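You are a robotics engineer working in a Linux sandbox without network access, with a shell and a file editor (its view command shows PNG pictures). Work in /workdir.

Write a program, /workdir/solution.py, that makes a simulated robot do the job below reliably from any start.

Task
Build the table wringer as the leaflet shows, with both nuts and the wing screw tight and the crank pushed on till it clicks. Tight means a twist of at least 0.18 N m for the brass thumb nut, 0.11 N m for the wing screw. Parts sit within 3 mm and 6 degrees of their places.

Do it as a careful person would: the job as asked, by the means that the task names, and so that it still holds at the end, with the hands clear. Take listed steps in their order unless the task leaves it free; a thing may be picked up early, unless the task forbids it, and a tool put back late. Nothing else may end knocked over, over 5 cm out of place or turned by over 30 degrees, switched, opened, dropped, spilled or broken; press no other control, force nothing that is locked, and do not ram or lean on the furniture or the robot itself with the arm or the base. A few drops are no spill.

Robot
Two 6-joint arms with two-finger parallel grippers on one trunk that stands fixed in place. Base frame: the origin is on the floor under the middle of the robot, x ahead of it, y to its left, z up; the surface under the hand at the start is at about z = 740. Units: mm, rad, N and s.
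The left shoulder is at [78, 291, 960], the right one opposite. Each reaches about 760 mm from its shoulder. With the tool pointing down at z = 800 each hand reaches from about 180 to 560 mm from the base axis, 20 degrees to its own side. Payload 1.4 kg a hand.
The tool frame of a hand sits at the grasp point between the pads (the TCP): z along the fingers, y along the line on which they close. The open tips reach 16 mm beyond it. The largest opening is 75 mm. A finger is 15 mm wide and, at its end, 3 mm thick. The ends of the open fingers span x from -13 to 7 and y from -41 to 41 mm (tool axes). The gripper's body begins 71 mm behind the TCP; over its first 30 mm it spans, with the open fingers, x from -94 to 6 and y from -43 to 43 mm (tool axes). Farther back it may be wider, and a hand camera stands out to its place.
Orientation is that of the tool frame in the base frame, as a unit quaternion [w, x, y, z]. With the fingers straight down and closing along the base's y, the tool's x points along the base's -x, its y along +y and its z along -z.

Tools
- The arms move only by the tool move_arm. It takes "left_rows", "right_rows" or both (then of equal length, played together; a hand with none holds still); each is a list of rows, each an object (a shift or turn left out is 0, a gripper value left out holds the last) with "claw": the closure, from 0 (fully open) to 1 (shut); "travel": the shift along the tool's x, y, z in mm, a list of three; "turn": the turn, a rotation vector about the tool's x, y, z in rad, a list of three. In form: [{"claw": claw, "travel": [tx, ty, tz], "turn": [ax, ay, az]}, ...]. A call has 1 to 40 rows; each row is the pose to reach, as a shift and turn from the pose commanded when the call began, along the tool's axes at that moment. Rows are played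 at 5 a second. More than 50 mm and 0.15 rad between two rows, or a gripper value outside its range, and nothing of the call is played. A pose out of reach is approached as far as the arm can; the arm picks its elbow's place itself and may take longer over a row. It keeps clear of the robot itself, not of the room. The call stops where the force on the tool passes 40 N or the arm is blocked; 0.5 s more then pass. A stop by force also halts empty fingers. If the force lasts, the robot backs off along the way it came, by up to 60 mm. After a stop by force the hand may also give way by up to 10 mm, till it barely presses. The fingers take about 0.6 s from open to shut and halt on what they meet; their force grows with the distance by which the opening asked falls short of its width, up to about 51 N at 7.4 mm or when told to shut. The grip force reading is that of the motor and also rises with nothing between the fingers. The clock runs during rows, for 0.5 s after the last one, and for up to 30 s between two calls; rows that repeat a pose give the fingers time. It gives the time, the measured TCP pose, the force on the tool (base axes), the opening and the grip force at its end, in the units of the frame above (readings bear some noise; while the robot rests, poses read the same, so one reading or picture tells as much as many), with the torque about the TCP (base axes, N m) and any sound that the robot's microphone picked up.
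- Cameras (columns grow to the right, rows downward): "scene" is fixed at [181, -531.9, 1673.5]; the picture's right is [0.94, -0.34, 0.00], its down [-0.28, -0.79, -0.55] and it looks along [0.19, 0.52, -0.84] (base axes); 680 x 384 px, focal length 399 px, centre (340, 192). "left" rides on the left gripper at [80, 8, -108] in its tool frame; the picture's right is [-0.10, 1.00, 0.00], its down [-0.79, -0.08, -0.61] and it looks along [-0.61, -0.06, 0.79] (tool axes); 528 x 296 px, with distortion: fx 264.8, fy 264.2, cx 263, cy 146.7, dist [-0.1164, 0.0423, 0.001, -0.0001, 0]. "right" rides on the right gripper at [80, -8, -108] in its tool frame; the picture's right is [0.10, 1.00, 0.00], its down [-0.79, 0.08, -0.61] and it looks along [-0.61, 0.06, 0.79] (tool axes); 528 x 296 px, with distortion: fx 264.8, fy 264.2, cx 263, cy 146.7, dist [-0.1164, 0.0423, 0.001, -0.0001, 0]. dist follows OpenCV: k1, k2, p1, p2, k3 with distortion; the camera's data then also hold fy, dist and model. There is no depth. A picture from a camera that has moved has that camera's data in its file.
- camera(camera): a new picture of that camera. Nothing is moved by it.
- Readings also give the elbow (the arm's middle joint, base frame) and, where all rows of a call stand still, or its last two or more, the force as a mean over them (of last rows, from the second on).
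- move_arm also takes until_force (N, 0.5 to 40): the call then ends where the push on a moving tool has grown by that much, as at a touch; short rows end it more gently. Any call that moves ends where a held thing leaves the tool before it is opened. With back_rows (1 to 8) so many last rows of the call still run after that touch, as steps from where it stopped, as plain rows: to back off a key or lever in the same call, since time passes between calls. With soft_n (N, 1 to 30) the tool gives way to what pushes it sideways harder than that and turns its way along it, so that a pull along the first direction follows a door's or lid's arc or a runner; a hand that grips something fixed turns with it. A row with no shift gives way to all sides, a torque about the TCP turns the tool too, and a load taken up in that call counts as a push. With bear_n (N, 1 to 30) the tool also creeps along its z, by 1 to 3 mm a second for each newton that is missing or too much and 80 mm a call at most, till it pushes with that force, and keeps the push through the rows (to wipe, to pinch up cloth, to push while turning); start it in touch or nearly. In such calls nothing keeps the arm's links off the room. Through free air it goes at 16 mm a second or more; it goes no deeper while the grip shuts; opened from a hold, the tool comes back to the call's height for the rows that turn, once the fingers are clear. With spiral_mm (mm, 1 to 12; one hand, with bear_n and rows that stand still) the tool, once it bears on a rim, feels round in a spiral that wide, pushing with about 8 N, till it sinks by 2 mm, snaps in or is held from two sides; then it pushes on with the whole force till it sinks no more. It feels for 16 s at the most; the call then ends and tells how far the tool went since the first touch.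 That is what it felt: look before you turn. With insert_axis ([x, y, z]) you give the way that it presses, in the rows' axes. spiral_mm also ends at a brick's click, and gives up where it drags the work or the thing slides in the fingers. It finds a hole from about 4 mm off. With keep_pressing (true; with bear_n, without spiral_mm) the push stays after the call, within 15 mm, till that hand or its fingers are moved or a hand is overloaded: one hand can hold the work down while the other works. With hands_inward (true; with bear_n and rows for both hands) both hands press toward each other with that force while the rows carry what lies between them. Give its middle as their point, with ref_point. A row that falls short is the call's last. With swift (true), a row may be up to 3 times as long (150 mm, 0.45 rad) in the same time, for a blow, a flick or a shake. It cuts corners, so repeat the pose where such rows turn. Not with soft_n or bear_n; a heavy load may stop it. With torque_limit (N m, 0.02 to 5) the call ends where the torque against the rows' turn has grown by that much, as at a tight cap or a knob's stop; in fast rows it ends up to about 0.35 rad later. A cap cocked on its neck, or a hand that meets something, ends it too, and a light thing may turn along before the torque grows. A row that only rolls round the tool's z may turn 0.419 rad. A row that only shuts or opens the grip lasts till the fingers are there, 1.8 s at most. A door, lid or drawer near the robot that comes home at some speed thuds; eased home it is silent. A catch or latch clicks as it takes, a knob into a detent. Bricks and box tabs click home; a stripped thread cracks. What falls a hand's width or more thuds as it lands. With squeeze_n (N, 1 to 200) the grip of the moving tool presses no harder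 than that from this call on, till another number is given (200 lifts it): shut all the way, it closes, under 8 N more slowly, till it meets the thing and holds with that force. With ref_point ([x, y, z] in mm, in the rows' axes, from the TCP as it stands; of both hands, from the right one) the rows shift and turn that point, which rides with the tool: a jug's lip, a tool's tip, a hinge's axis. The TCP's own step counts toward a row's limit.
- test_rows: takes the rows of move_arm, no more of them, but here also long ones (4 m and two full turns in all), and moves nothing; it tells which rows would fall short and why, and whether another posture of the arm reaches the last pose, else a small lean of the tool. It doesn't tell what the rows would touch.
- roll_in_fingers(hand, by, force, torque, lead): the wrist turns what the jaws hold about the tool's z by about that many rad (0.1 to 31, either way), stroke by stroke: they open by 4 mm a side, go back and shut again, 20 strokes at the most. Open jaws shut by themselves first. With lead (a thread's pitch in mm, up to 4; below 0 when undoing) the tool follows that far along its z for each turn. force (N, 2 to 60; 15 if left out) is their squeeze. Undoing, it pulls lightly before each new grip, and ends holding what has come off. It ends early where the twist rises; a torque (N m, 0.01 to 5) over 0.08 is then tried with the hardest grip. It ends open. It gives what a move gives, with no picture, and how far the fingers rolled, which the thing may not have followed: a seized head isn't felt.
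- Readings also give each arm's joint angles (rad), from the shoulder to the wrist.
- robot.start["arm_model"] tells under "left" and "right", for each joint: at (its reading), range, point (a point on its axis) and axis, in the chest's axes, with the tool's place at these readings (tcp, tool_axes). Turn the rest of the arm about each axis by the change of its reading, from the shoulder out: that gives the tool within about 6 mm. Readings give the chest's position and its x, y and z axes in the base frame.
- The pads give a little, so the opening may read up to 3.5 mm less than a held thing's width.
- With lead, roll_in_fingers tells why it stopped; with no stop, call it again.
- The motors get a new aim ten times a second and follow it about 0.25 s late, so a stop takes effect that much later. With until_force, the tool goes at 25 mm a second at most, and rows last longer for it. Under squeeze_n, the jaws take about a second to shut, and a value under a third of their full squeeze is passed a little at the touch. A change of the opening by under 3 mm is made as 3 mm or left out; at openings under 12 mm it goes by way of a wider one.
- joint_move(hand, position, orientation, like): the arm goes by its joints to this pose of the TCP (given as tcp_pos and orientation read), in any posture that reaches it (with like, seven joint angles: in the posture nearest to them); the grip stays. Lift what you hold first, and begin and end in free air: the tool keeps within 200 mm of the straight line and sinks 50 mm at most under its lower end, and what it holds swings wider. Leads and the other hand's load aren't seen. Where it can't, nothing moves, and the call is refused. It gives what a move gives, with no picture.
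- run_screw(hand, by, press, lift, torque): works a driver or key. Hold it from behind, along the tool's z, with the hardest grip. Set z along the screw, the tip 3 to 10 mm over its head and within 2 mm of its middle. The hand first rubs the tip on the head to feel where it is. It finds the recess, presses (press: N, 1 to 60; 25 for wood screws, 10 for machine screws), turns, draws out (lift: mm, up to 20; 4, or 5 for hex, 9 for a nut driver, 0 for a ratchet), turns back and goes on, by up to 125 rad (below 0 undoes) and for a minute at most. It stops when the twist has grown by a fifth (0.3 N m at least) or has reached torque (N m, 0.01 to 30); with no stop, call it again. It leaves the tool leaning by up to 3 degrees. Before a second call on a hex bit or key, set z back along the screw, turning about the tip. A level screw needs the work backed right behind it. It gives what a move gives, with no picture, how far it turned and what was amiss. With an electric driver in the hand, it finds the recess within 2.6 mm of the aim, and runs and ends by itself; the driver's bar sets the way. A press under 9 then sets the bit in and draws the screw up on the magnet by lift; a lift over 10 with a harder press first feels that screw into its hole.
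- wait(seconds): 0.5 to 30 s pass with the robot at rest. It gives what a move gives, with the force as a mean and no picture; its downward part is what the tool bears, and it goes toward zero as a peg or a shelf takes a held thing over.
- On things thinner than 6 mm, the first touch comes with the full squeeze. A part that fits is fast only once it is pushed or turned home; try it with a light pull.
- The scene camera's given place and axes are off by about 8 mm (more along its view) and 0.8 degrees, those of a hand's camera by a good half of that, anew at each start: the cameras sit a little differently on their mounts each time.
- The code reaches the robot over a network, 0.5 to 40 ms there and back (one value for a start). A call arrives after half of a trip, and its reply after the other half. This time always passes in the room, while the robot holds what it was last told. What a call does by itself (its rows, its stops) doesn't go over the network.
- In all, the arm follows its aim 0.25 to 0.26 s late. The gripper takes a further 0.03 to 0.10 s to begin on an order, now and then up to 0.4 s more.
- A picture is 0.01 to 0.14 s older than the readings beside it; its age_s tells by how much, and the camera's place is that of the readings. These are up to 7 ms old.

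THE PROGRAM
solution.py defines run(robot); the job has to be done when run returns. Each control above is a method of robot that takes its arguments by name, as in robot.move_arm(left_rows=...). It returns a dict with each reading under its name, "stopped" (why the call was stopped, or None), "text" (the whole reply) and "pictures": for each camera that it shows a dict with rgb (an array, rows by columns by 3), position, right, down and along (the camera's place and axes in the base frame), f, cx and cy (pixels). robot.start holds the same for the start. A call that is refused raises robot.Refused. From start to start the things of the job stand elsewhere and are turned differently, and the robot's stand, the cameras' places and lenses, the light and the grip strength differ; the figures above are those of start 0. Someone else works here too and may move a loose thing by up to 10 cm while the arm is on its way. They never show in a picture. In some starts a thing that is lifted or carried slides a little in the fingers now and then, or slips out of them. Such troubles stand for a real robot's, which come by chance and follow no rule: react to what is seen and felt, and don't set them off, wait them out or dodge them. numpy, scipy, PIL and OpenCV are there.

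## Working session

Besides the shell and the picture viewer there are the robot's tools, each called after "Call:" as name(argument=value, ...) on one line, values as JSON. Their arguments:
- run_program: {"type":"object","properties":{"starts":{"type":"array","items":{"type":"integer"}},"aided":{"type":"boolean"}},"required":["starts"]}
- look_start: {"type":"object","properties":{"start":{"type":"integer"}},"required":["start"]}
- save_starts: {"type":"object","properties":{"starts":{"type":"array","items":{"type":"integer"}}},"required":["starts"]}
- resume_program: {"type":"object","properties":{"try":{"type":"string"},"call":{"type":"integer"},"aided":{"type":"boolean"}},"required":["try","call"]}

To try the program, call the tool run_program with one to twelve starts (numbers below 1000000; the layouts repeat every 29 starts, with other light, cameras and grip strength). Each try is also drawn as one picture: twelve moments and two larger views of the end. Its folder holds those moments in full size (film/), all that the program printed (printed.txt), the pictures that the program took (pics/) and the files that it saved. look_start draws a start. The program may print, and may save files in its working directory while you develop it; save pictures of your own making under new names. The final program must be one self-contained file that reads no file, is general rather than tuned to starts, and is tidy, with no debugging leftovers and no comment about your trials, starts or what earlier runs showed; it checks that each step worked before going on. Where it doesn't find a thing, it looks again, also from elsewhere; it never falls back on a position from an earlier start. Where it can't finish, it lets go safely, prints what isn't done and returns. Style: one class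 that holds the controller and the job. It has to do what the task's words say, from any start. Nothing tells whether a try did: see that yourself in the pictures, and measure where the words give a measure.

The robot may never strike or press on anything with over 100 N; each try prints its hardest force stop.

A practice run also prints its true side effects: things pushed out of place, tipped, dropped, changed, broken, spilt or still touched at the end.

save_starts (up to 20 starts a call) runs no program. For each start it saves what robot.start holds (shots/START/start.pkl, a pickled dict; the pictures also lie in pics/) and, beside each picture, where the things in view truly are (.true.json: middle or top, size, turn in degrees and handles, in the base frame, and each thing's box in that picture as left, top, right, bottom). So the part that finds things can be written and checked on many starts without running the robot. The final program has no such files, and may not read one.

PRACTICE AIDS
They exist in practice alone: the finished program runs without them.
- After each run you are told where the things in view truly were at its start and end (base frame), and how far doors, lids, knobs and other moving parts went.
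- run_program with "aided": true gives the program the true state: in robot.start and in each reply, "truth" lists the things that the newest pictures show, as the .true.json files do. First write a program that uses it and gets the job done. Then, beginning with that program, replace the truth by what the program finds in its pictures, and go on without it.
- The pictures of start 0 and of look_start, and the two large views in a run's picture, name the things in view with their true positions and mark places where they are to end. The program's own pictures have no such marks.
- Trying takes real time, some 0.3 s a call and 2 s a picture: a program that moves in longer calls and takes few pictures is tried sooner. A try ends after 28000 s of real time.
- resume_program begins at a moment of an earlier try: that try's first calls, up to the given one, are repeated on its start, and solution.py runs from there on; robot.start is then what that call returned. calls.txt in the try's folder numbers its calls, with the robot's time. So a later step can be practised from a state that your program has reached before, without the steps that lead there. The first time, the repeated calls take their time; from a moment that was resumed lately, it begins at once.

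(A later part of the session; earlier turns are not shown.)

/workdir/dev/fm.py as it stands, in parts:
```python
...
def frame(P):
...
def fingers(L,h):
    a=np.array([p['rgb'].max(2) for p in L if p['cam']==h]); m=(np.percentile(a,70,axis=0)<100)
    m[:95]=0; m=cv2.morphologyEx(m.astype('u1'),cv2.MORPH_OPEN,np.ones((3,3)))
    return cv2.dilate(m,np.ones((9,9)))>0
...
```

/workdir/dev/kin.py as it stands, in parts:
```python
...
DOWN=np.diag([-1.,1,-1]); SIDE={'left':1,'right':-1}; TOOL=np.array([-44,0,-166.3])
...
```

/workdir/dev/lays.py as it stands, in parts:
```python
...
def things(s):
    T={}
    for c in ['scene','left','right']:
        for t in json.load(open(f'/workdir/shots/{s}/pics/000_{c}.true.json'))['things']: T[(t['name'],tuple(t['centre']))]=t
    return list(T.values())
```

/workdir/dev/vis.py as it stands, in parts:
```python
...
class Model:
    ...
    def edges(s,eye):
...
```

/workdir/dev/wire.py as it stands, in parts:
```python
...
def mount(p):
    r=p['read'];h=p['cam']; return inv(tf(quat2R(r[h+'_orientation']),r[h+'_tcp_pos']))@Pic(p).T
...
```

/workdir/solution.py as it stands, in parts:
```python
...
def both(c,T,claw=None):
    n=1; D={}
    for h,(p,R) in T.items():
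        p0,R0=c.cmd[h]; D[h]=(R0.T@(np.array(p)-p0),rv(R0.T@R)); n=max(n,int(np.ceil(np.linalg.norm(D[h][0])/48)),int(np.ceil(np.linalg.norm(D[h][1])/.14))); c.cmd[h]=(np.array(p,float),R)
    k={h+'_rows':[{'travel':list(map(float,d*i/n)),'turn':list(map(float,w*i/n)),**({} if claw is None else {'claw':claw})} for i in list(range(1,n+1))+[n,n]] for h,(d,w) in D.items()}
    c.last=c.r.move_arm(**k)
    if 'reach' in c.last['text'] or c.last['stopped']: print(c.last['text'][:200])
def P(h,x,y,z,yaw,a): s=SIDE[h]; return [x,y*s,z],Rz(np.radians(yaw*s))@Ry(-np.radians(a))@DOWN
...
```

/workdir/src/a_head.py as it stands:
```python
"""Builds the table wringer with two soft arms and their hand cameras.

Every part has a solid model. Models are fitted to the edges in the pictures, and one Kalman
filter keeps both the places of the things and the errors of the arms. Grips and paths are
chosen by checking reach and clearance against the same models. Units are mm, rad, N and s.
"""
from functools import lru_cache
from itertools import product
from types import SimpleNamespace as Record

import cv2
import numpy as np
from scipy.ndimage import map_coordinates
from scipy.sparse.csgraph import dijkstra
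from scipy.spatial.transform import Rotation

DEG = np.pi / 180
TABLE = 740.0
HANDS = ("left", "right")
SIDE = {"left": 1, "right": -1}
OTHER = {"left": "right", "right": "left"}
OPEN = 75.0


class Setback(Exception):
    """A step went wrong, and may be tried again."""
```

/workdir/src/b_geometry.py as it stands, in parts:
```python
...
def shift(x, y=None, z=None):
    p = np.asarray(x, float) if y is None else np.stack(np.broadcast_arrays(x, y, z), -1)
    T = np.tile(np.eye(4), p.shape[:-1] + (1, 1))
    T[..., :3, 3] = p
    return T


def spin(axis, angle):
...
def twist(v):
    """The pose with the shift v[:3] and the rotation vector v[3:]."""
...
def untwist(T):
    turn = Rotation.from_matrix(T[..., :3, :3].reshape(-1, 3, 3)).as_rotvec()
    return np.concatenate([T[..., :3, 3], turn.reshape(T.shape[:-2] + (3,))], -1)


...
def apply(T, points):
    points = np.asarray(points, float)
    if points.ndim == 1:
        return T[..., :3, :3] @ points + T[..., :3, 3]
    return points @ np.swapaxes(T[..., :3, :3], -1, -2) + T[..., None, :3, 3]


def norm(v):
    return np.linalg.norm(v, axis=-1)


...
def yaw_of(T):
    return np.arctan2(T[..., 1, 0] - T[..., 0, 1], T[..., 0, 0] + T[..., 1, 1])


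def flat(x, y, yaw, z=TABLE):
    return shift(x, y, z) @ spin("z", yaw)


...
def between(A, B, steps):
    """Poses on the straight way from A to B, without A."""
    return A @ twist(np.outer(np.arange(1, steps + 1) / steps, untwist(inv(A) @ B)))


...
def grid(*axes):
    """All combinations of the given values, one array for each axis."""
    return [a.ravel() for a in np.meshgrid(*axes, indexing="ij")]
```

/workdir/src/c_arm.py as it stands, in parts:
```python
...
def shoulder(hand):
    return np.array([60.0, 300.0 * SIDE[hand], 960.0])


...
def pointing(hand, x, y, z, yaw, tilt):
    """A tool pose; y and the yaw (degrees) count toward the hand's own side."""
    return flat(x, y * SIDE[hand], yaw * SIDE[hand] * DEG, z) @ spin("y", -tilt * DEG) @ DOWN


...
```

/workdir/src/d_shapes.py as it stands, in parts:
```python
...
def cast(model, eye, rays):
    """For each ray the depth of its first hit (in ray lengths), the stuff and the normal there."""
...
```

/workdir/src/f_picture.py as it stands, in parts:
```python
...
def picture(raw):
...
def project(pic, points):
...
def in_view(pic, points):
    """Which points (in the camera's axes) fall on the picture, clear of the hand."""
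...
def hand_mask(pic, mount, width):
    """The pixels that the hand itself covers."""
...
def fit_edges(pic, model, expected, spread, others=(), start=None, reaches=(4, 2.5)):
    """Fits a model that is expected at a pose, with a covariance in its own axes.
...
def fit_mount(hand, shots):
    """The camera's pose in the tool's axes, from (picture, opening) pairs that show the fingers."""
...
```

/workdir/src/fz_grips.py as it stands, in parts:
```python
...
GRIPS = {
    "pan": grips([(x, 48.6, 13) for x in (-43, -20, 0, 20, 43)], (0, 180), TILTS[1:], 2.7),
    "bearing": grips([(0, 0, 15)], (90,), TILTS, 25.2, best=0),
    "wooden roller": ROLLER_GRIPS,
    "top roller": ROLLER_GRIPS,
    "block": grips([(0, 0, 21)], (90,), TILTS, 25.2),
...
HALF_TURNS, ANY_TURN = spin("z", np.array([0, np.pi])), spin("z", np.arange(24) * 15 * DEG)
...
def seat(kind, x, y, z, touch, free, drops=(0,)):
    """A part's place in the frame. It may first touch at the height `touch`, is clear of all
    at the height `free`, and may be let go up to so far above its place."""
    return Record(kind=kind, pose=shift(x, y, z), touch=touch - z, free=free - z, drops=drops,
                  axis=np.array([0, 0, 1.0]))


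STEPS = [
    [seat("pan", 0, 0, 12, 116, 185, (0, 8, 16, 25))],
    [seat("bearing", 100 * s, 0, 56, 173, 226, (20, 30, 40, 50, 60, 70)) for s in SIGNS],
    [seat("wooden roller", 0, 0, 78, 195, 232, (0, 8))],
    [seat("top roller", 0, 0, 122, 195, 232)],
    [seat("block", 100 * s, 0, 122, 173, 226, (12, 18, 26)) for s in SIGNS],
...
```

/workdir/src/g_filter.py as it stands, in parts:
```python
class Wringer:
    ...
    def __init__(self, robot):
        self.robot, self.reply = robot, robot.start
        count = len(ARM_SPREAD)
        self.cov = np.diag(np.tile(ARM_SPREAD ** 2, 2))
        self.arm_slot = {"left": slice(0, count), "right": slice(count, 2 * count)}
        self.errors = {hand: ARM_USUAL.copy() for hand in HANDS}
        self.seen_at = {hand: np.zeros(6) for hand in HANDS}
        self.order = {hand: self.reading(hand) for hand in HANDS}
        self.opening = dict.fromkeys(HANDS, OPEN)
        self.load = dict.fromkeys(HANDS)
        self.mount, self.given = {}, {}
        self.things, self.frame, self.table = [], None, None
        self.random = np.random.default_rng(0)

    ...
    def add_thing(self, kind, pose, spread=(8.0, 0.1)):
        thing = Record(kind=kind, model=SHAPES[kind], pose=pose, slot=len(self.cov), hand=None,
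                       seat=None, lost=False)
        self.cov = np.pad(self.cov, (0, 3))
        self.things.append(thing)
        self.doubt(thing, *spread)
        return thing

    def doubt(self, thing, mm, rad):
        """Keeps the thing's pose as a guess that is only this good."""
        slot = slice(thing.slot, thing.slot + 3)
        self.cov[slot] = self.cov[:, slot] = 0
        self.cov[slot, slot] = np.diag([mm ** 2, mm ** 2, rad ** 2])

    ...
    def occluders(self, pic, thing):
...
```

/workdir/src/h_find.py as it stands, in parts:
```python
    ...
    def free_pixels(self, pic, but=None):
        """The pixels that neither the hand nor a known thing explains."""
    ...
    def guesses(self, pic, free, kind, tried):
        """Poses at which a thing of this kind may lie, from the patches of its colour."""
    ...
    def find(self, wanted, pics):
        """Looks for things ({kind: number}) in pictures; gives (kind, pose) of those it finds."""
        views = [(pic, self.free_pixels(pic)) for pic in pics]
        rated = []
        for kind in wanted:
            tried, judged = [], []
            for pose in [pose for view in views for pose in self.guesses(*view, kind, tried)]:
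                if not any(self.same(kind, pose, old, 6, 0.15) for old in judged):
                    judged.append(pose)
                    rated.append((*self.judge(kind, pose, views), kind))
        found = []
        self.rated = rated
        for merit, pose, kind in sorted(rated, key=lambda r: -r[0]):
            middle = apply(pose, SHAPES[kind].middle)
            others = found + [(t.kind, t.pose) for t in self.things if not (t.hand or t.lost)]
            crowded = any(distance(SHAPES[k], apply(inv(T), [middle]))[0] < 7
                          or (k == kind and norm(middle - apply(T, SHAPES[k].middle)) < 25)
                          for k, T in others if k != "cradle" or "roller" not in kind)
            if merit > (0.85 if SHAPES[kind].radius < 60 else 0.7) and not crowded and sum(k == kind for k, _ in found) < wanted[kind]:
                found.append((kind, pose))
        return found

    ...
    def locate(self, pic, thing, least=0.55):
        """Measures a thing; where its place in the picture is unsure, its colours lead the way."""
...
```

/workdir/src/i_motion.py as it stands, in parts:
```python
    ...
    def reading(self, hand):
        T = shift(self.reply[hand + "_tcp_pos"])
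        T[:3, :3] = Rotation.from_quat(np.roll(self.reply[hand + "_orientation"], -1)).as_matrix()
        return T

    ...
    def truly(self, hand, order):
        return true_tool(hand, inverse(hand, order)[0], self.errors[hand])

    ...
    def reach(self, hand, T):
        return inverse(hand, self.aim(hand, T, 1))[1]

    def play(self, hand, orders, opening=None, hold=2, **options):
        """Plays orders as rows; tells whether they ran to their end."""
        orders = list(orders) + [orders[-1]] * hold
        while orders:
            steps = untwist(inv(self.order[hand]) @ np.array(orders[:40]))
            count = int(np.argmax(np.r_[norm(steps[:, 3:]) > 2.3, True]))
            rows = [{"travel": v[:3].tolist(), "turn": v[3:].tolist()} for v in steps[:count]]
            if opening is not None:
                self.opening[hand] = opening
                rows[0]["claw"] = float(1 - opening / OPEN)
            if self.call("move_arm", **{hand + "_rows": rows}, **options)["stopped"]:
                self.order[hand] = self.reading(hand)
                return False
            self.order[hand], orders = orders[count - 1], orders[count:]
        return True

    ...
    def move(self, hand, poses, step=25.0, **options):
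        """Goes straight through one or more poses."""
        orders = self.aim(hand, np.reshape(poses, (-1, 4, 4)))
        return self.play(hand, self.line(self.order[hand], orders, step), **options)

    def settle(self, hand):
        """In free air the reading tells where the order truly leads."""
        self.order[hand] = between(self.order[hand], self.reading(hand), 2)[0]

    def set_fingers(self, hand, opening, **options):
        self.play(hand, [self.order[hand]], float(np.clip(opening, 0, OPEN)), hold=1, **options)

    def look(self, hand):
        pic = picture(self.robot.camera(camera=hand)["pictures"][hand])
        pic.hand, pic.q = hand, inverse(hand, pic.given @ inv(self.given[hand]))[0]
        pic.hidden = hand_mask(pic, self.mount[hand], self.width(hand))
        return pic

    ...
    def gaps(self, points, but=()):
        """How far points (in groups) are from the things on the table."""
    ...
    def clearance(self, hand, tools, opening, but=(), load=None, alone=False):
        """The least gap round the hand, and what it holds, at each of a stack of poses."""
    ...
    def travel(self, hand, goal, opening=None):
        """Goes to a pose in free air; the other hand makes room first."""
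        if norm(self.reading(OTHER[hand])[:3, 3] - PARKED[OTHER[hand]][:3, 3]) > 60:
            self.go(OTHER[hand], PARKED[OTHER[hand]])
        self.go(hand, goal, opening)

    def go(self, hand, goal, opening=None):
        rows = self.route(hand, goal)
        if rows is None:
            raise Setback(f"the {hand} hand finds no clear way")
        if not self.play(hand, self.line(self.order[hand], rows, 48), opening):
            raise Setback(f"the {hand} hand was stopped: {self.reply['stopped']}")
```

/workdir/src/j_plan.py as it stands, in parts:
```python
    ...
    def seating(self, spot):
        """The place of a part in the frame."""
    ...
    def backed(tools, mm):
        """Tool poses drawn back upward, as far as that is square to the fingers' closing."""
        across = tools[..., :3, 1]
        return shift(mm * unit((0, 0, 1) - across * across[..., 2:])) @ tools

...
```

```bash
cd /workdir; cat > src/k_survey.py <<'E'
    # -- looking round --------------------------------------------------------------------------

    def learn_cameras(self):
        """Finds how each camera sits on its hand, from pictures of the fingers."""
        rows = {}
        for hand in HANDS:
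            goal = pointing(hand, *VIEWS[0])
            steps = untwist(inv(self.order[hand]) @ between(self.order[hand], goal, 12))
            rows[hand + "_rows"] = [{"travel": v[:3].tolist(), "turn": v[3:].tolist()} for v in steps]
            self.order[hand] = goal
        self.call("move_arm", **rows)
        shots = {hand: [] for hand in HANDS}
        for opening in (50, 25, 5):
            rows = [{"claw": 1 - opening / OPEN}] * 2
            self.call("move_arm", left_rows=rows, right_rows=rows)
            for hand in HANDS:
                pic = picture(self.robot.camera(camera=hand)["pictures"][hand])
                shots[hand].append((pic, self.width(hand), inv(self.reading(hand)) @ pic.given))
                self.opening[hand] = opening
        for hand in HANDS:
            given = np.array([shot[2] for shot in shots[hand]])
            self.given[hand] = given[0] @ twist(np.median(untwist(inv(given[0]) @ given), 0))
            self.mount[hand] = fit_mount(hand, [shot[:2] for shot in shots[hand]])[0]
            self.lens[hand] = shots[hand][0][0]

    def survey(self):
        """Finds the frame and all the other things."""
        pics = []
        for hand in HANDS:
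            for view in VIEWS:
                self.go(hand, pointing(hand, *view))
                pics.append(self.look(hand))
            self.go(hand, PARKED[hand])
        self.find_frame(pics)
        self.collect(pics)
        x, y = grid(np.arange(170, 730, 20), np.arange(-720, 721, 20))
        cells = np.stack([x, y, TABLE + 8 + 0 * x], 1)
        weights = np.exp(-((y - self.frame.pose[1, 3] + 100) / 520) ** 4)
        weights *= self.gaps(cells[None])[0] > 8
        self.comb(cells, weights, pics, 14)
        corners = np.concatenate([apply(t.pose, t.model.corners)[:, :2] for t in self.things])
        self.table = ConvexHull(corners).equations

    def find_frame(self, pics):
        model, found = SHAPES["frame"], []
        for pic in pics:
            for pose in self.guesses(pic, self.free_pixels(pic), "frame", []):
                fit = fit_edges(pic, model, inv(self.eye(pic)) @ pose,
                                np.diag([225] * 3 + [0.0025, 0.0025, 0.01]), reaches=(8, 5, 3, 2.5))
                found.append(((fit.share - 0.7) * fit.count, pose, pic))
        found = sorted((f for f in found if f[0] > 0), key=lambda f: -f[0])
        if not found:
            raise Setback("the frame is not to be seen")
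        self.frame = self.add_thing("frame", found[0][1], (25, 0.12))
        left = list({id(pic): pic for pic in [f[2] for f in found] + pics}.values())
        for rounds in range(2):
            left = [pic for pic in left if not self.locate(pic, self.frame, 0.65).good]
            self.face(self.frame, pics)

    def face(self, thing, pics):
        """Turns a thing end for end if the pictures agree better with that."""
        poses = thing.pose @ HALF_TURNS
        votes = np.zeros(2)
        for pic, k in product(pics, (0, 1)):
            fit = fit_edges(pic, thing.model, inv(self.eye(pic)) @ poses[k],
                            np.diag([1] * 3 + [1e-4] * 3), self.occluders(pic, thing), reaches=(2.5,))
            votes[k] += (fit.share - 0.6) * fit.count
        thing.pose = poses[votes.argmax()]

    def missing(self, group):
        counts = {kind: count - sum(t.kind == kind and not t.lost for t in self.things)
                  for kind, count in group.items()}
        return {kind: count for kind, count in counts.items() if count > 0}

    def collect(self, pics):
        """Takes in those of the missing things that these pictures show."""
        for group in GROUPS:
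            for kind, pose in self.find(self.missing(group), pics) if self.missing(group) else ():
                thing = next((t for t in self.things if t.kind == kind and t.lost), None)
                thing = thing or self.add_thing(kind, pose)
                thing.pose, thing.lost = pose, False
                self.doubt(thing, 6, 0.08)
                for pic in pics:
                    self.locate(pic, thing, 0.7)
                if kind == "wooden roller":
                    self.face(thing, pics)
        rollers = [t for t in self.things if "roller" in t.kind]
        if len(rollers) == 2 and not self.all_of("cradle"):
            x, y, _ = (rollers[0].pose[:3, 3] + rollers[1].pose[:3, 3]) / 2
            self.add_thing("cradle", flat(x, y, yaw_of(rollers[0].pose)), (4, 0.02))

    def all_of(self, kind):
        return [thing for thing in self.things if thing.kind == kind]

    def sight(self, hand, eyes, points, exact=True):
        """How closely cameras at these poses see each of some points; 0 where it is hidden."""
        lens = self.lens[hand]
        lens.hidden = hand_mask(lens, self.mount[hand], self.opening[hand])
        seen = apply(inv(eyes), points)
        inner = (abs(project(lens, seen) - lens.centre) < lens.centre - 22).all(-1)
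        near = np.minimum(260 / norm(seen), 1.3) ** 2 * (in_view(lens, seen) & inner)
        for eye, row in zip(eyes, near) if exact else ():
            for thing in self.things:
                if not (thing.hand or thing.lost) and thing.model.radius > 60 and row.any():
                    back, shown = inv(thing.pose), np.flatnonzero(row)
                    start = apply(back, eye[:3, 3])
                    rays = apply(back, points[shown]) - start
                    row[shown] *= (1 - cast(thing.model, start, rays)[0]) * norm(rays) < 3
        return near

    def viewpoint(self, points, weights, hands=HANDS):
        """The hand and the pose from which some points are seen best."""
        best, count = (0, None, None), 500
        for hand in hands:
            targets = points[self.random.choice(len(points), count, p=weights / weights.sum())]
            yaw, tilt, lean, away = self.random.uniform((-2, -0.3, -0.4, 190), (2, 0.9, 0.4, 380),
                                                        (count, 4)).T
            heading = np.arctan2(*(targets - shoulder(hand))[:, 1::-1].T)
            turns = (spin("z", heading) @ spin("y", -tilt) @ spin("x", lean) @ spin("z", yaw) @ DOWN)
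            line = self.mount[hand][:3, 3] + np.outer(away, (-0.42, 0, 0.91))
            tools = shift(targets) @ turns @ shift(-line)
            tools = tools[self.reach(hand, tools) > 0.12]
            effort = 1 + norm(tools[:, :3, 3] - self.tool(hand)[:3, 3]) / 1500
            merit = self.sight(hand, tools @ self.mount[hand], points, False) @ weights / effort
            order = np.argsort(-merit)[:60]
            if len(order):
                order = order[self.clearance(hand, tools[order], self.opening[hand], alone=True) > 25][:16]
            for k in order:
                merit = self.sight(hand, tools[[k]] @ self.mount[hand], points)[0] @ weights / effort[k]
                best = max(best, (merit, hand, tools[k]), key=lambda b: b[0])
        return best[1:]

    def comb(self, cells, weights, pics, tries):
        """Takes more pictures of the likely cells till nothing is missing."""
        def discount(pic):
            weights[:] *= np.exp(-2.5 * self.sight(pic.hand, self.eye(pic)[None], cells)[0])

        for pic in pics:
            discount(pic)
        for _ in range(tries):
            if not any(map(self.missing, GROUPS)):
                return
            hand, tool = self.viewpoint(cells, weights)
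            if hand:
                self.travel(hand, tool, 5)
                pics = pics[-16:] + [self.look(hand)]
                self.anchor(pics[-1])
                self.collect(pics[-1:])
                discount(pics[-1])
        lacking = [kind for group in GROUPS for kind in self.missing(group)]
        if lacking:
            raise Setback("not found: " + ", ".join(lacking))

    def anchor(self, pic):
        """Corrects the arm's errors by the frame, if the picture shows it."""
        return self.locate(pic, self.frame, 0.6)

E
cat > src/l_hands.py <<'E'
    # -- picking up and putting down ------------------------------------------------------------

    def approach(self, hand, target, tolerance=1.2, tries=3, step=4.0):
        """Goes slowly to a pose, and makes up for what the readings say is missing."""
        if not self.move(hand, target, step, hold=1):
            raise Setback(f"the {hand} hand was stopped: {self.reply['stopped']}")
        for _ in range(tries):
            miss = target[:3, 3] - self.tool(hand)[:3, 3]
            if norm(miss) < tolerance:
                break
            self.play(hand, [shift(0.6 * miss * min(1, 4 / norm(miss))) @ self.order[hand]], hold=1)

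    def pick(self, thing, leg):
        hand, width = leg.hand, GRIPS[thing.kind].width
        turn = inv(leg.start.pose) @ leg.start.poses[leg.first]

        def target():
            return thing.pose @ turn @ leg.grip

        openings = np.minimum(width + np.array([24, 17, 10]), OPEN)
        room = [self.clearance(hand, np.array([target(), self.backed(target(), 20)]), w, [thing]).min()
                for w in openings]
        opening = openings[np.argmax(np.minimum(room, 5))]
        self.travel(hand, self.backed(target(), 40), opening)
        self.settle(hand)
        pic = self.look(hand)
        if not self.locate(pic, thing, 0.65).good:
            raise Setback(f"the {thing.kind} is not where it was")
        self.move(hand, self.backed(target(), 16), 12, hold=0)
        self.approach(hand, target(), 1.8, 2)
        self.set_fingers(hand, 0)
        if not width - 4.5 < self.width(hand) < width + 2.5:
            self.set_fingers(hand, opening)
            self.move(hand, self.backed(target(), 40), 10)
            raise Setback(f"the grip on the {thing.kind} missed")
        held = inv(self.tool(hand)) @ thing.pose @ turn
        slip = untwist(held @ leg.grip) * (1, 0, 1, 0, 1, 0)
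        thing.held = thing.gripped = twist(slip) @ inv(leg.grip)
        thing.hand, self.load[hand] = hand, thing
        self.move(hand, shift(leg.start.way[1:]) @ target(), [8] + [20] * (len(leg.start.way) - 2))
        self.check_load(hand, self.look(hand))

    def check_load(self, hand, pic):
        """Finds how the thing sits in the fingers."""
        thing, back = self.load[hand], inv(self.mount[hand])
        J = untwist(inv(thing.gripped) @ twist(1e-4 * np.eye(6)) @ thing.gripped).T / 1e-4
        spread = J @ np.diag(np.array([1.5, 0.3, 1.2, 0.012, 0.04, 0.012]) ** 2) @ J.T
        fit = fit_edges(pic, thing.model, back @ thing.gripped, spread, start=back @ thing.held,
                        reaches=(5, 3, 2.5))
        if fit.share > 0.6:
            thing.held = self.mount[hand] @ fit.T
        return fit

    def let_go(self, hand, pose, slack, doubt=(2.0, 0.03)):
        """Opens the fingers and draws back; the thing is then expected at a pose."""
        thing = self.load[hand]
        self.set_fingers(hand, self.width(hand) + slack + 2)
        thing.pose, thing.hand, self.load[hand] = pose, None, None
        self.doubt(thing, *doubt)
        tool = self.truly(hand, self.order[hand])
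        self.move(hand, [self.backed(tool, 14), self.backed(tool, 38)], [6, 15], hold=1)

    def set_down(self, thing, leg):
        hand, place = leg.hand, leg.end
        target = place.poses[leg.last] @ inv(thing.held)
        self.travel(hand, shift(place.way[-1]) @ target)
        self.settle(hand)
        self.check_load(hand, self.look(hand))
        target = place.poses[leg.last] @ inv(thing.held)
        self.move(hand, shift(0, 0, 12) @ target, 12, hold=0)
        self.move(hand, shift(0, 0, -1) @ target, 4, hold=1)
        self.let_go(hand, place.pose, 10, (3, 0.05))
        self.locate(self.look(hand), thing)

    def line_up(self, thing, leg, spot, height):
        """Holds a part so far from its seat, by what the camera shows of both."""
        hand, turn = leg.hand, inv(leg.end.pose) @ leg.end.ends[leg.last]

        def target(mm):
            return self.frame.pose @ shift(mm * spot.axis) @ spot.pose @ turn @ inv(thing.held)

        self.travel(hand, target(spot.free))
        for mm in (height, height) if spot.free - height > 20 else (height,):
            self.settle(hand)
            pic = self.look(hand)
            self.check_load(hand, pic)
            self.anchor(pic)
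            if self.gap_to(hand, target(mm), spot) > 16:
                self.move(hand, [target(self.gap_to(hand, target(0), spot)), target(mm + 10)], 14, hold=0)
            self.approach(hand, target(mm), 0.9)
        return target

    def gap_to(self, hand, tool, spot):
        """How far the tool is short of a pose, along the way into a seat."""
        return (self.tool(hand) - tool)[:3, 3] @ self.frame.pose[:3, :3] @ spot.axis

E
python3 - <<'E'
s=open('/workdir/src/a_head.py').read()
s=s.replace('from scipy.spatial.transform','from scipy.spatial import ConvexHull\nfrom scipy.spatial.transform')
open('/workdir/src/a_head.py','w').write(s)
s=open('/workdir/src/g_filter.py').read()
s=s.replace('self.mount, self.given = {}, {}','self.mount, self.given, self.lens = {}, {}, {}')
open('/workdir/src/g_filter.py','w').write(s)
s=open('/workdir/src/fz_grips.py').read()
s=s.rstrip()+'''

# The things to be found, the larger ones first, and the first views of each hand.
GROUPS = [{"leaflet": 1}, {"beam": 1, "pan": 1, "wooden roller": 1, "spring": 1}, {"top roller": 1},
          {"board": 2, "crank": 1},
          {"holder": 1, "screw": 1, "block": 2, "bearing": 2, "nut": 2, "guide": 2, "collar": 2}]
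VIEWS = [(240, 480, 1020, 20, 3), (330, 480, 1060, 15, 15), (330, 400, 1025, 85, 0),
         (330, 200, 1025, 60, 0), (330, 120, 1060, -15, 15), (240, 130, 1020, -20, 3),
         (330, 330, 1025, -80, 0), (300, 520, 1020, -60, 0)]


'''
open('/workdir/src/fz_grips.py','w').write(s)
s=open('/workdir/src/i_motion.py').read()
a=s.index('    def go(')
s=s[:a]+'''    def go(self, hand, goal, opening=None):
        """The fingers narrow as the hand sets out, and widen only once it is there."""
        narrow = None if opening is None else min(opening, self.opening[hand])
        self.opening[hand] = self.opening[hand] if narrow is None else narrow
        rows = self.route(hand, goal)
        if rows is None:
            raise Setback(f"the {hand} hand finds no clear way")
        if not self.play(hand, self.line(self.order[hand], rows, 48), narrow, 2 * (narrow == opening)):
            raise Setback(f"the {hand} hand was stopped: {self.reply['stopped']}")
        if narrow != opening:
            self.set_fingers(hand, opening)

'''
open('/workdir/src/i_motion.py','w').write(s)
s=open('/workdir/src/h_find.py').read()
s=s.replace('        self.rated = rated\n','')
open('/workdir/src/h_find.py','w').write(s)
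E
cat > dev/hooks.py <<'E'
# development hooks, appended to the concatenated source
import pickle as _pk, time as _t, os as _os, traceback as _tb, glob as _glob
np.set_printoptions(suppress=True,precision=1,linewidth=200)
class _Count:
    def __init__(s,r,n): s._r=r; s.n=n; s.Refused=r.Refused; s.start=r.start; s.truth=None
    def __getattr__(s,k):
        f=getattr(s._r,k)
        def g(**a):
            s.n+=1; r=f(**a); s.truth=r.get('truth') or s.truth; return r
        return g
class _P(_pk.Pickler):
    def persistent_id(s,o):
        if isinstance(o,Record):
            for k,m in SHAPES.items():
                if o is m: return k
            for i,st in enumerate(STEPS):
                for j,m in enumerate(st):
                    if o is m: return (i,j)
class _U(_pk.Unpickler):
    def persistent_load(s,k): return SHAPES[k] if isinstance(k,str) else STEPS[k[0]][k[1]]
def LOG(*a):
    with open('log.txt','a') as f: print(*a,file=f)
def dd(T): v=untwist(T); return f'{v[:3]} {v[3:]/DEG}'
class Dev(Wringer):
    def __init__(s,robot,ck=None):
        s.npic=0; s.last=None
        if ck:
            s.__dict__.update(_U(open(ck,'rb')).load()); s.robot=_Count(robot,s.n); s.npic=0
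        else: super().__init__(_Count(robot,0))
        s.t0=_t.process_time()
    def log(s,*a): LOG(f"{s.robot.n} {s.reply['time']:.0f}s",*a)
    def ck(s,name):
        s.n=s.robot.n; d={k:v for k,v in s.__dict__.items() if k not in('robot','last')}; d['reply']={k:v for k,v in s.reply.items() if k not in('pictures',)}
        _P(open(f'ck{s.n:04d}_{name}.pkl','wb')).dump(d); s.log('CK',name,f'cpu {_t.process_time()-s.t0:.0f}')
    def call(s,c,**a):
        r=super().call(c,**a); t=r['text']
        if r['stopped'] or c!='move_arm' or 'reach' in t or 'hear' in t or 'sound' in t.lower(): s.log('  >',c,r['stopped'],'|',' '.join(l for l in t.split('\n') if not l.startswith(('left_','right_','chest','time:')))[:420])
        return r
    def flush(s):
        pic=s.last
        if pic is None: return
        s.last=None; im=cv2.resize((255*(pic.rgb/255.)**.8).astype('u1'),None,fx=2,fy=2,interpolation=cv2.INTER_CUBIC)
        for f in pic.fits:
            if f.count:
                for u,ok in zip(f.uv,f.edges.found): cv2.circle(im,tuple((((u+.5)*2-.5)*16).astype(int)),12,(0,255,255) if ok else (255,0,255),-1,cv2.LINE_AA,4)
        cv2.putText(im,f'{pic.n} {pic.hand}',(4,20),0,.6,(255,0,255),2); _os.makedirs('ov',exist_ok=True); cv2.imwrite(f'ov/{pic.n:04d}.jpg',im[...,::-1],[1,90])
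        _P(open(f'ov/{pic.n:04d}.pkl','wb')).dump(dict(pic={**{k:v for k,v in vars(pic).items() if k not in('odds','fits','rgb')},'rgb':pic.rgb.astype('u1')},state=pic.state))
    def snap(s): 
        import copy
        return dict(things=[copy.copy(t) for t in s.things],errors=copy.deepcopy(s.errors),cov=s.cov.astype('f4'),mount=s.mount,seen_at=dict(s.seen_at),truth=s.robot.truth)
    def look(s,h):
        s.flush(); p=super().look(h); p.fits=[]; p.n=s.robot.n; p.state=s.snap(); s.last=p; return p
    def note(s,pic,f):
        if f.count: f.uv=project(pic,apply(f.T,f.edges.points)); pic.fits.append(f)
    def measure(s,pic,th,*a,**k):
        T0=inv(s.eye(pic))@th.pose; f=super().measure(pic,th,*a,**k); s.note(pic,f)
        if s.table is not None: s.log(f'  meas {pic.n} {th.kind} share {f.share:.2f} n {f.count:.0f} sur {f.surprise:.0f} {"" if f.good else "BAD"}',dd(inv(T0)@f.T))
        return f
    def check_load(s,h,pic,*a,**k):
        th=s.load[h]; g=th.gripped; f=super().check_load(h,pic,*a,**k); s.note(pic,f); s.log(f'  load {pic.n} {th.kind} share {f.share:.2f} n {f.count:.0f} w {s.width(h)}',dd(th.held@inv(g))); return f
    def plan(s,th,goal,*a,**k):
        t=_t.process_time(); L=super().plan(th,goal,*a,**k); g=GRIPS[th.kind]
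        for l in L:
            k=norm((g.poses-l.grip).reshape(-1,16)).argmin(); s.log(f'PLAN {th.kind} {l.hand} cost {l.cost:.1f} tilt {g.tilts[k]} lean {g.leans[k]} at',apply(l.grip,[0,0,9]),l.start.pose[:3,3],'->',l.end.poses[l.last][:3,3],f'cpu {_t.process_time()-t:.1f}')
        return L
    def approach(s,h,T,*a,**k):
        n=s.robot.n; r=super().approach(h,T,*a,**k); s.log(f'  appr calls {s.robot.n-n} miss',(s.tool(h)-T)[:3,3],'F',s.reply[h+'_force']); return r
    def route(s,h,g,*a,**k):
        t=_t.process_time(); r=super().route(h,g,*a,**k); t=_t.process_time()-t
        if t>1 or r is None: s.log(f'  route cpu {t:.1f} rows',None if r is None else len(r))
        return r
    def dump(s):
        for t in s.things: s.log('   ',t.kind,apply(t.pose,t.model.middle),round(yaw_of(t.pose)/DEG),'lost' if t.lost else '')
def run(robot):
    s=Dev(robot,CK)
    try: script(s)
    except Exception: LOG(_tb.format_exc()); print(_tb.format_exc()[-600:]); s.ck('crash')
    s.flush()
E
cat > mk.sh <<'E'
#!/bin/bash
# mk.sh script.py [checkpoint]
cd /workdir; cat src/[a-y]*.py > solution.py; echo >> solution.py; cat dev/hooks.py >> solution.py
if [ -n "$2" ]; then echo "CK='$(ls /workdir/runs/$2*)'" >> solution.py; else echo "CK=None" >> solution.py; fi
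cat $1 >> solution.py; python3 -m py_compile solution.py && grep -n "^CK=" solution.py
E
chmod +x mk.sh; cat > dev/s1.py <<'E'
def script(s):
    s.learn_cameras(); s.survey(); s.dump(); s.ck('survey')
    for k in (6,7):
        spot=min(STEPS[k],key=lambda p:(s.frame.pose@p.pose)[1,3]*-1); th=min(s.all_of(spot.kind),key=lambda t:t.pose[0,3])
        L=s.plan(th,s.seating(spot))
        for l in L[:-1]: s.pick(th,l); s.set_down(th,l)
        l=L[-1]; s.pick(th,l); tg=s.line_up(th,l,spot,spot.touch+4)
        s.move(l.hand,tg(spot.touch-10),3); s.log('gap',s.gap_to(l.hand,tg(spot.touch-10),spot),s.reply[l.hand+'_force']); s.check_load(l.hand,s.look(l.hand))
        if s.gap_to(l.hand,tg(spot.touch-10),spot)>5: s.ck('blocked'); return
        s.move(l.hand,tg(-1),6); s.log('gap',s.gap_to(l.hand,tg(0),spot),s.reply[l.hand+'_force'])
        s.let_go(l.hand,s.frame.pose@spot.pose,6); p=s.look(l.hand); s.anchor(p); s.measure(p,th); s.ck(spot.kind)
E
./mk.sh dev/s1.py
```

```text
1744:CK=None
```

Call:
run_program(starts=[21,6])

```text
start 21: the program ran to its end; ended at 161 s after 84 calls; force stops 0; side effects: none; picture: runs/016_start21/film.png
truly, at the start (base frame, mm): wringer frame middle [419.0, 57.0, 849.0], turned -91.0 degrees; drip pan middle [268.0, 479.0, 750.0], turned -177.0 degrees; bronze bearing middle [446.0, 225.0, 751.0], turned -62.0 degrees; pressure block middle [318.0, -142.0, 753.0], turned -71.0 degrees; bronze bearing middle [587.0, 146.0, 751.0], turned -21.0 degrees; pressure block middle [235.0, -387.0, 753.0], turned -5.0 degrees; wooden roller middle [421.0, 444.0, 770.0], turned -3.0 degrees; top roller middle [503.0, 449.0, 770.0], turned 177.0 degrees; leaf spring middle [294.0, 130.0, 750.0], turned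 -90.0 degrees; top beam middle [234.0, 245.0, 750.0], turned -95.0 degrees; steel collar middle [421.0, -321.0, 746.0], turned -27.0 degrees; feed board middle [420.0, -165.0, 746.0], turned -88.0 degrees; cloth guide middle [506.0, -299.0, 751.0], turned -73.0 degrees; steel collar middle [188.0, -5.0, 746.0], turned 85.0 degrees; feed board middle [547.0, -410.0, 746.0], turned -127.0 degrees; cloth guide middle [575.0, 2.0, 751.0], turned -126.0 degrees
truly, at the end (base frame, mm): wringer frame middle [419.0, 57.0, 849.0], turned -91.0 degrees; drip pan middle [268.0, 479.0, 750.0], turned -177.0 degrees; bronze bearing middle [446.0, 225.0, 751.0], turned -62.0 degrees; pressure block middle [318.0, -142.0, 753.0], turned -71.0 degrees; bronze bearing middle [587.0, 146.0, 751.0], turned -21.0 degrees; pressure block middle [235.0, -387.0, 753.0], turned -5.0 degrees; wooden roller middle [421.0, 444.0, 770.0], turned -3.0 degrees; top roller middle [503.0, 449.0, 770.0], turned 177.0 degrees; leaf spring middle [294.0, 130.0, 750.0], turned -90.0 degrees; top beam middle [419.0, 51.0, 926.0], turned -91.0 degrees; steel collar middle [421.0, -321.0, 746.0], turned -27.0 degrees; feed board middle [420.0, -165.0, 746.0], turned -88.0 degrees; cloth guide middle [506.0, -299.0, 751.0], turned -73.0 degrees; steel collar middle [438.0, 151.0, 938.0], turned -10.0 degrees; feed board middle [547.0, -410.0, 746.0], turned -127.0 degrees; cloth guide middle [575.0, 2.0, 751.0], turned -126.0 degrees

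start 6: the program ran to its end; ended at 118 s after 53 calls; force stops 0; side effects: mg beam is still touched; picture: runs/016_start6/film.png
truly, at the start (base frame, mm): wringer frame middle [402.0, 94.0, 849.0], turned 91.0 degrees; drip pan middle [243.0, 402.0, 750.0], turned -179.0 degrees; bronze bearing middle [298.0, 277.0, 751.0], turned 19.0 degrees; pressure block middle [284.0, -95.0, 753.0], turned 148.0 degrees; bronze bearing middle [300.0, 488.0, 751.0], turned -81.0 degrees; pressure block middle [334.0, -383.0, 753.0], turned 50.0 degrees; wooden roller middle [411.0, 412.0, 770.0], turned -9.0 degrees; top roller middle [494.0, 410.0, 770.0], turned 171.0 degrees; leaf spring middle [297.0, 109.0, 750.0], turned -95.0 degrees; top beam middle [231.0, 155.0, 750.0], turned -93.0 degrees; steel collar middle [218.0, -58.0, 746.0], turned 95.0 degrees; feed board middle [588.0, 8.0, 746.0], turned 78.0 degrees; cloth guide middle [500.0, -359.0, 751.0], turned -139.0 degrees; steel collar middle [355.0, -86.0, 746.0], turned -165.0 degrees; feed board middle [487.0, -201.0, 746.0], turned -89.0 degrees; cloth guide middle [424.0, -378.0, 751.0], turned -104.0 degrees
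truly, at the end (base frame, mm): wringer frame middle [402.0, 94.0, 849.0], turned 91.0 degrees; drip pan middle [243.0, 402.0, 750.0], turned -179.0 degrees; bronze bearing middle [298.0, 277.0, 751.0], turned 19.0 degrees; pressure block middle [284.0, -95.0, 753.0], turned 148.0 degrees; bronze bearing middle [300.0, 488.0, 751.0], turned -81.0 degrees; pressure block middle [334.0, -383.0, 753.0], turned 50.0 degrees; wooden roller middle [411.0, 412.0, 770.0], turned -9.0 degrees; top roller middle [494.0, 410.0, 770.0], turned 171.0 degrees; leaf spring middle [297.0, 109.0, 750.0], turned -95.0 degrees; top beam middle [234.0, 147.0, 794.0], turned -92.0 degrees; feed board middle [588.0, 8.0, 746.0], turned 78.0 degrees; cloth guide middle [500.0, -359.0, 751.0], turned -139.0 degrees; steel collar middle [355.0, -86.0, 746.0], turned -165.0 degrees; feed board middle [487.0, -201.0, 746.0], turned -89.0 degrees; cloth guide middle [424.0, -378.0, 751.0], turned -104.0 degrees; brass thumb nut middle [361.0, -140.0, 748.0], turned -120.0 degrees
n run
    try: script(s)
         ~~~~~~^^^
  File "solution.py", line 1750, in script
    for l in L[:-1]: s.pick(th,l); s.set_down(th,l)
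                                   ~~~~~~~~~~^^^^^^
  File "solution.py", line 1634, in set_down
    self.travel(hand, shift(place.way[-1]) @ target)
    ~~~~~~~~~~~^^^^^^^^^^^^^^^^^^^^^^^^^^^^^^^^^^^^^
  File "solution.py", line 1269, in travel
    self.go(hand, goal, opening)
    ~~~~~~~^^^^^^^^^^^^^^^^^^^^^
  File "solution.py", line 1277, in go
    raise Setback(f"the {hand} hand finds no clear way")
<run_path>.Setback: the left hand finds no clear way
```

```bash
cd /workdir/runs; cat 016_start21/log.txt; tail -22 016_start6/log.txt | head -8; grep -n -i "plan\|meas\|load\|appr" 016_start6/log.txt
```

```text
44 74s     frame [419.8  49.1 849.2] -92 
44 74s     leaflet [715.8  93.7 874.5] -3 
44 74s     spring [295.1 124.8 750.3] 89 
44 74s     beam [238.  240.2 750.1] 84 
44 74s     pan [275.3 474.2 750. ] 2 
44 74s     wooden roller [428.1 435.5 770. ] -95 
44 74s     top roller [510.6 438.4 770. ] 85 
44 74s     board [ 416.7 -173.2  746. ] 91 
44 74s     crank [ 229.4 -284.3  751.9] -76 
44 74s     board [ 538.6 -420.5  746. ] 52 
44 74s     guide [ 499.9 -308.6  751. ] 0 
44 74s     holder [ 349.2 -282.   758.8] -1 
44 74s     nut [ 570.4 -158.7  751.1] 0 
44 74s     nut [ 521.5 -164.2  751.1] 0 
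44 74s     collar [187.6  -8.5 746. ] 0 
44 74s     collar [ 414.5 -328.9  746. ] 0 
44 74s     guide [574.9  -8.8 751. ] 0 
44 74s     bearing [449.1 216.4 751. ] 117 
44 74s     screw [ 314.7 -421.9  747.8] -9 
44 74s     block [ 227.5 -391.9  753. ] -6 
44 74s     block [ 314.8 -147.5  753. ] 108 
44 74s     bearing [589.4 134.9 751. ] 157 
44 74s     cradle [469.8 442.3 747.5] -95 
44 74s CK survey cpu 37
44 74s PLAN beam left cost 2.6 tilt -20 lean 0 at [19.3  0.  10.1] [238.  240.2 740. ] -> [419.7  44.3 913. ] cpu 0.1
47 111s   meas 47 beam share 1.00 n 177 sur 3  [ 1.2 -1.2 -2.2] [ 0.2  0.  -0. ]
49 114s   appr calls 1 miss [-1.4 -0.2 -0.2] F [0.8, -0.1, 4.3]
52 117s   load 52 beam share 1.00 n 87 w 53.7 [-0.1 -0.1  0.2] [ 0.  -0.1 -0.6]
54 121s   load 54 beam share 0.87 n 87 w 53.7 [-0.1 -0.   0.2] [-0.1  0.3 -0.5]
54 121s   meas 54 frame share 0.97 n 40 sur 1  [ 0.6 -1.2 -0.4] [-0.1 -0.  -0. ]
58 125s   appr calls 4 miss [1.2 0.2 0.8] F [0.3, 0.2, -1.3]
59 127s gap -0.3294958219379396 [-0.1, -0.1, -1.5]
60 127s   load 60 beam share 1.00 n 88 w 53.7 [-0.1 -0.   0.2] [-0.   0.2 -0.6]
61 129s gap 2.3573684005295945 [0.0, 0.4, 4.1]
64 132s   meas 64 frame share 0.78 n 185 sur 5  [-0.9  1.2  2.6] [ 0.2 -0.1  0.1]
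64 132s   meas 64 beam share 1.00 n 148 sur 3  [0.4 0.  1.5] [ 0.  -0.1  0. ]
64 132s CK beam cpu 38
64 132s PLAN collar left cost 3.8 tilt -20 lean 0 at [ 0.2  0.  11. ] [187.5  -8.4 740. ] -> [439.6 143.8 929. ] cpu 0.2
67 139s   meas 67 collar share 0.96 n 57 sur 1  [-1.1  1.7 -1. ] [ 0.3  0.1 -0. ]
71 144s   appr calls 3 miss [ 0.4 -0.8 -1. ] F [2.1, -2.9, -0.2]
74 147s   load 74 collar share 0.98 n 61 w 18.7 [-0.4 -0.  -0.5] [-0.   1.5 -0. ]
76 152s   load 76 collar share 0.75 n 60 w 18.7 [-0.1  0.  -0.8] [-0.  -0.5 -0. ]
76 152s   meas 76 frame share 0.86 n 275 sur 3  [-0.4  1.5  1.4] [ 0.  -0.   0.1]
78 154s   appr calls 2 miss [ 0.5 -0.5  0. ] F [7.2, -4.4, 1.2]
79 156s gap 1.50849331874565 [2.4, -1.7, 1.8]
80 156s   load 80 collar share 0.85 n 60 w 18.7 [-0.3 -0.  -0.6] [-0.   0.4 -0. ]
81 158s gap 1.7195515392935476 [-0.8, 0.1, 2.3]
84 161s   meas 84 frame share 0.85 n 290 sur 1  [-0.1  0.1  0.9] [-0.  0.  0.]
84 161s   meas 84 collar share 0.80 n 49 sur 0  [1.2 0.7 0.2] [-0.  0. -0.]
84 161s CK collar cpu 39
48 113s   meas 48 beam share 1.00 n 160 sur 1  [-0.4  0.2  0.8] [-0.1  0.1 -0.1]
50 115s   appr calls 1 miss [-0.3  1.1  0.8] F [-2.7, 4.3, 3.6]
53 118s   load 53 beam share 1.00 n 88 w 53.8 [0.1 0.  0.3] [ 0.   0.2 -0.1]
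53 118s   route cpu 3.6 rows None
Traceback (most recent call last):
  File "solution.py", line 1741, in run
    try: script(s)
         ~~~~~~^^^
25:44 74s PLAN beam left cost 3.5 tilt -30 lean 0 at [-1.   0.  10.3] [232.4 156.1 740. ] -> [580. 300. 740.] cpu 0.2
26:44 74s PLAN beam left cost 2.8 tilt 20 lean 0 at [ 0.7  0.  10.1] [580. 300. 740.] -> [403.2 100.2 913. ] cpu 0.2
27:48 113s   meas 48 beam share 1.00 n 160 sur 1  [-0.4  0.2  0.8] [-0.1  0.1 -0.1]
28:50 115s   appr calls 1 miss [-0.3  1.1  0.8] F [-2.7, 4.3, 3.6]
29:53 118s   load 53 beam share 1.00 n 88 w 53.8 [0.1 0.  0.3] [ 0.   0.2 -0.1]
```

View /workdir/runs/016_start21/film.png

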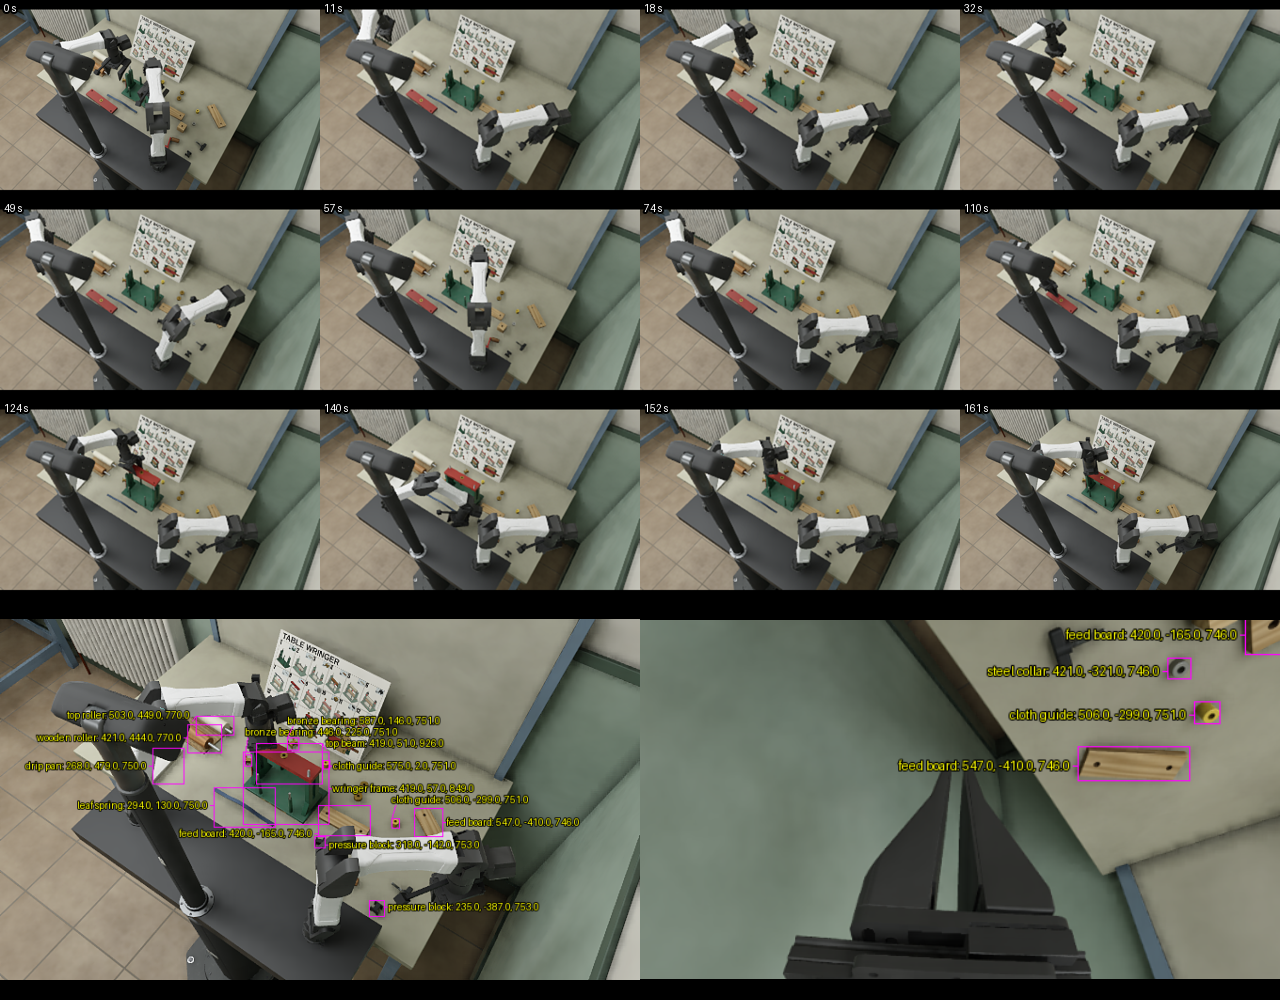

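```bash
cd /workdir; cat > dev/s2.py <<'E'
def height(s,h,th):
    p=s.look(h); s.anchor(p); T=inv(s.eye(p))@th.pose
    f=fit_edges(p,th.model,T,np.diag([.25,.25,16,1e-4,1e-4,1e-6]),s.occluders(p,th),reaches=(6,4,2.5)); s.note(p,f)
    th.pose=shift(0,0,(inv(T)@f.T)[2,3])@th.pose; s.log('HEIGHT',round(th.pose[2,3]-TABLE,1),round(f.share,2),dd(inv(T)@f.T))
def script(s):
    spot=STEPS[8][1]; th=min(s.all_of('nut'),key=lambda t:t.pose[0,3])
    goal=s.seating(spot); goal.allowed=GRIPS['nut'].tilts==20
    L=s.plan(th,goal)
    for l in L[:-1]: s.pick(th,l); s.set_down(th,l)
    l=L[-1]; h=l.hand; s.pick(th,l); s.ck('nutheld')
    ang=np.arange(-36,37)*5*DEG; P=s.frame.pose@shift(0,0,17)@spot.pose
    m=s.reach(h,P@spin('z',ang)@l.grip); ok=m>.07; c=ang[m.argmax()]; ang=c+np.arange(-16,17)*5*DEG; ok=s.reach(h,P@spin('z',ang)@l.grip)>.07; a0,a1=ang[ok].max(),ang[ok].min(); s.log('arc',a0/DEG,a1/DEG)
    l.end.ends[l.last]=l.end.pose@spin('z',a0)
    tg=s.line_up(th,l,spot,spot.touch+4)
    s.move(h,tg(spot.touch-9),2); s.log('gap',s.gap_to(h,tg(0),spot)+201,s.reply[h+'_force']); s.check_load(h,s.look(h)); s.ck('nuton')
    held=th.held; z=s.gap_to(h,tg(0),spot)
    def at(a,z): return s.frame.pose@shift(0,0,z)@spot.pose@spin('z',a)@inv(held)
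    for k in range(8):
        s.move(h,at(np.linspace(a0,a1,int((a0-a1)/.1)+2),z-2),25,hold=1); s.log('stroke',round(s.gap_to(h,tg(0),spot)+201,1),s.reply[h+'_force'],s.reply[h+'_torque'],s.width(h))
        s.set_fingers(h,42)
        if th.hand: th.hand=s.load[h]=None; th.pose=s.frame.pose@shift(0,0,z)@spot.pose
        s.move(h,at(np.linspace(a1,a0,int((a0-a1)/.1)+2),z),25,hold=1); height(s,h,th); z=th.pose[2,3]-TABLE-201
        s.set_fingers(h,0,squeeze_n=15)
    s.ck('strokes')
E
./mk.sh dev/s2.py 016_start21/ck0084
```

```text
1744:CK='/workdir/runs/016_start21/ck0084_collar.pkl'
```

Call:
resume_program(try="016_start21", call=84)

```text
start 21: the program ran to its end; ended at 183 s after 11 calls; force stops 0; side effects: mg nut0 is still touched; picture: runs/017_start21/film.png
truly, at the start (base frame, mm): wringer frame middle [419.0, 57.0, 849.0], turned -91.0 degrees; drip pan middle [268.0, 479.0, 750.0], turned -177.0 degrees; bronze bearing middle [446.0, 225.0, 751.0], turned -62.0 degrees; pressure block middle [318.0, -142.0, 753.0], turned -71.0 degrees; bronze bearing middle [587.0, 146.0, 751.0], turned -21.0 degrees; pressure block middle [235.0, -387.0, 753.0], turned -5.0 degrees; wooden roller middle [421.0, 444.0, 770.0], turned -3.0 degrees; top roller middle [503.0, 449.0, 770.0], turned 177.0 degrees; leaf spring middle [294.0, 130.0, 750.0], turned -90.0 degrees; top beam middle [234.0, 245.0, 750.0], turned -95.0 degrees; steel collar middle [421.0, -321.0, 746.0], turned -27.0 degrees; feed board middle [420.0, -165.0, 746.0], turned -88.0 degrees; cloth guide middle [506.0, -299.0, 751.0], turned -73.0 degrees; steel collar middle [188.0, -5.0, 746.0], turned 85.0 degrees; feed board middle [547.0, -410.0, 746.0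], turned -127.0 degrees; cloth guide middle [575.0, 2.0, 751.0], turned -126.0 degrees
truly, at the end (base frame, mm): wringer frame middle [419.0, 57.0, 849.0], turned -91.0 degrees; drip pan middle [268.0, 479.0, 750.0], turned -177.0 degrees; bronze bearing middle [446.0, 225.0, 751.0], turned -62.0 degrees; pressure block middle [318.0, -142.0, 753.0], turned -71.0 degrees; bronze bearing middle [587.0, 146.0, 751.0], turned -21.0 degrees; pressure block middle [235.0, -387.0, 753.0], turned -5.0 degrees; wooden roller middle [421.0, 444.0, 770.0], turned -3.0 degrees; top roller middle [503.0, 449.0, 770.0], turned 177.0 degrees; leaf spring middle [294.0, 130.0, 750.0], turned -90.0 degrees; top beam middle [419.0, 51.0, 926.0], turned -91.0 degrees; steel collar middle [421.0, -321.0, 746.0], turned -27.0 degrees; feed board middle [420.0, -165.0, 746.0], turned -88.0 degrees; cloth guide middle [506.0, -299.0, 751.0], turned -73.0 degrees; steel collar middle [438.0, 151.0, 938.0], turned -10.0 degrees; feed board middle [547.0, -410.0, 746.0], turned -127.0 degrees; cloth guide middle [575.0, 2.0, 751.0], turned -126.0 degrees
 run
    try: script(s)
         ~~~~~~^^^
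  File "solution.py", line 1753, in script
    for l in L[:-1]: s.pick(th,l); s.set_down(th,l)
                                   ~~~~~~~~~~^^^^^^
  File "solution.py", line 1634, in set_down
    self.travel(hand, shift(place.way[-1]) @ target)
    ~~~~~~~~~~~^^^^^^^^^^^^^^^^^^^^^^^^^^^^^^^^^^^^^
  File "solution.py", line 1269, in travel
    self.go(hand, goal, opening)
    ~~~~~~~^^^^^^^^^^^^^^^^^^^^^
  File "solution.py", line 1277, in go
    raise Setback(f"the {hand} hand finds no clear way")
<run_path>.Setback: the right hand finds no clear way
```

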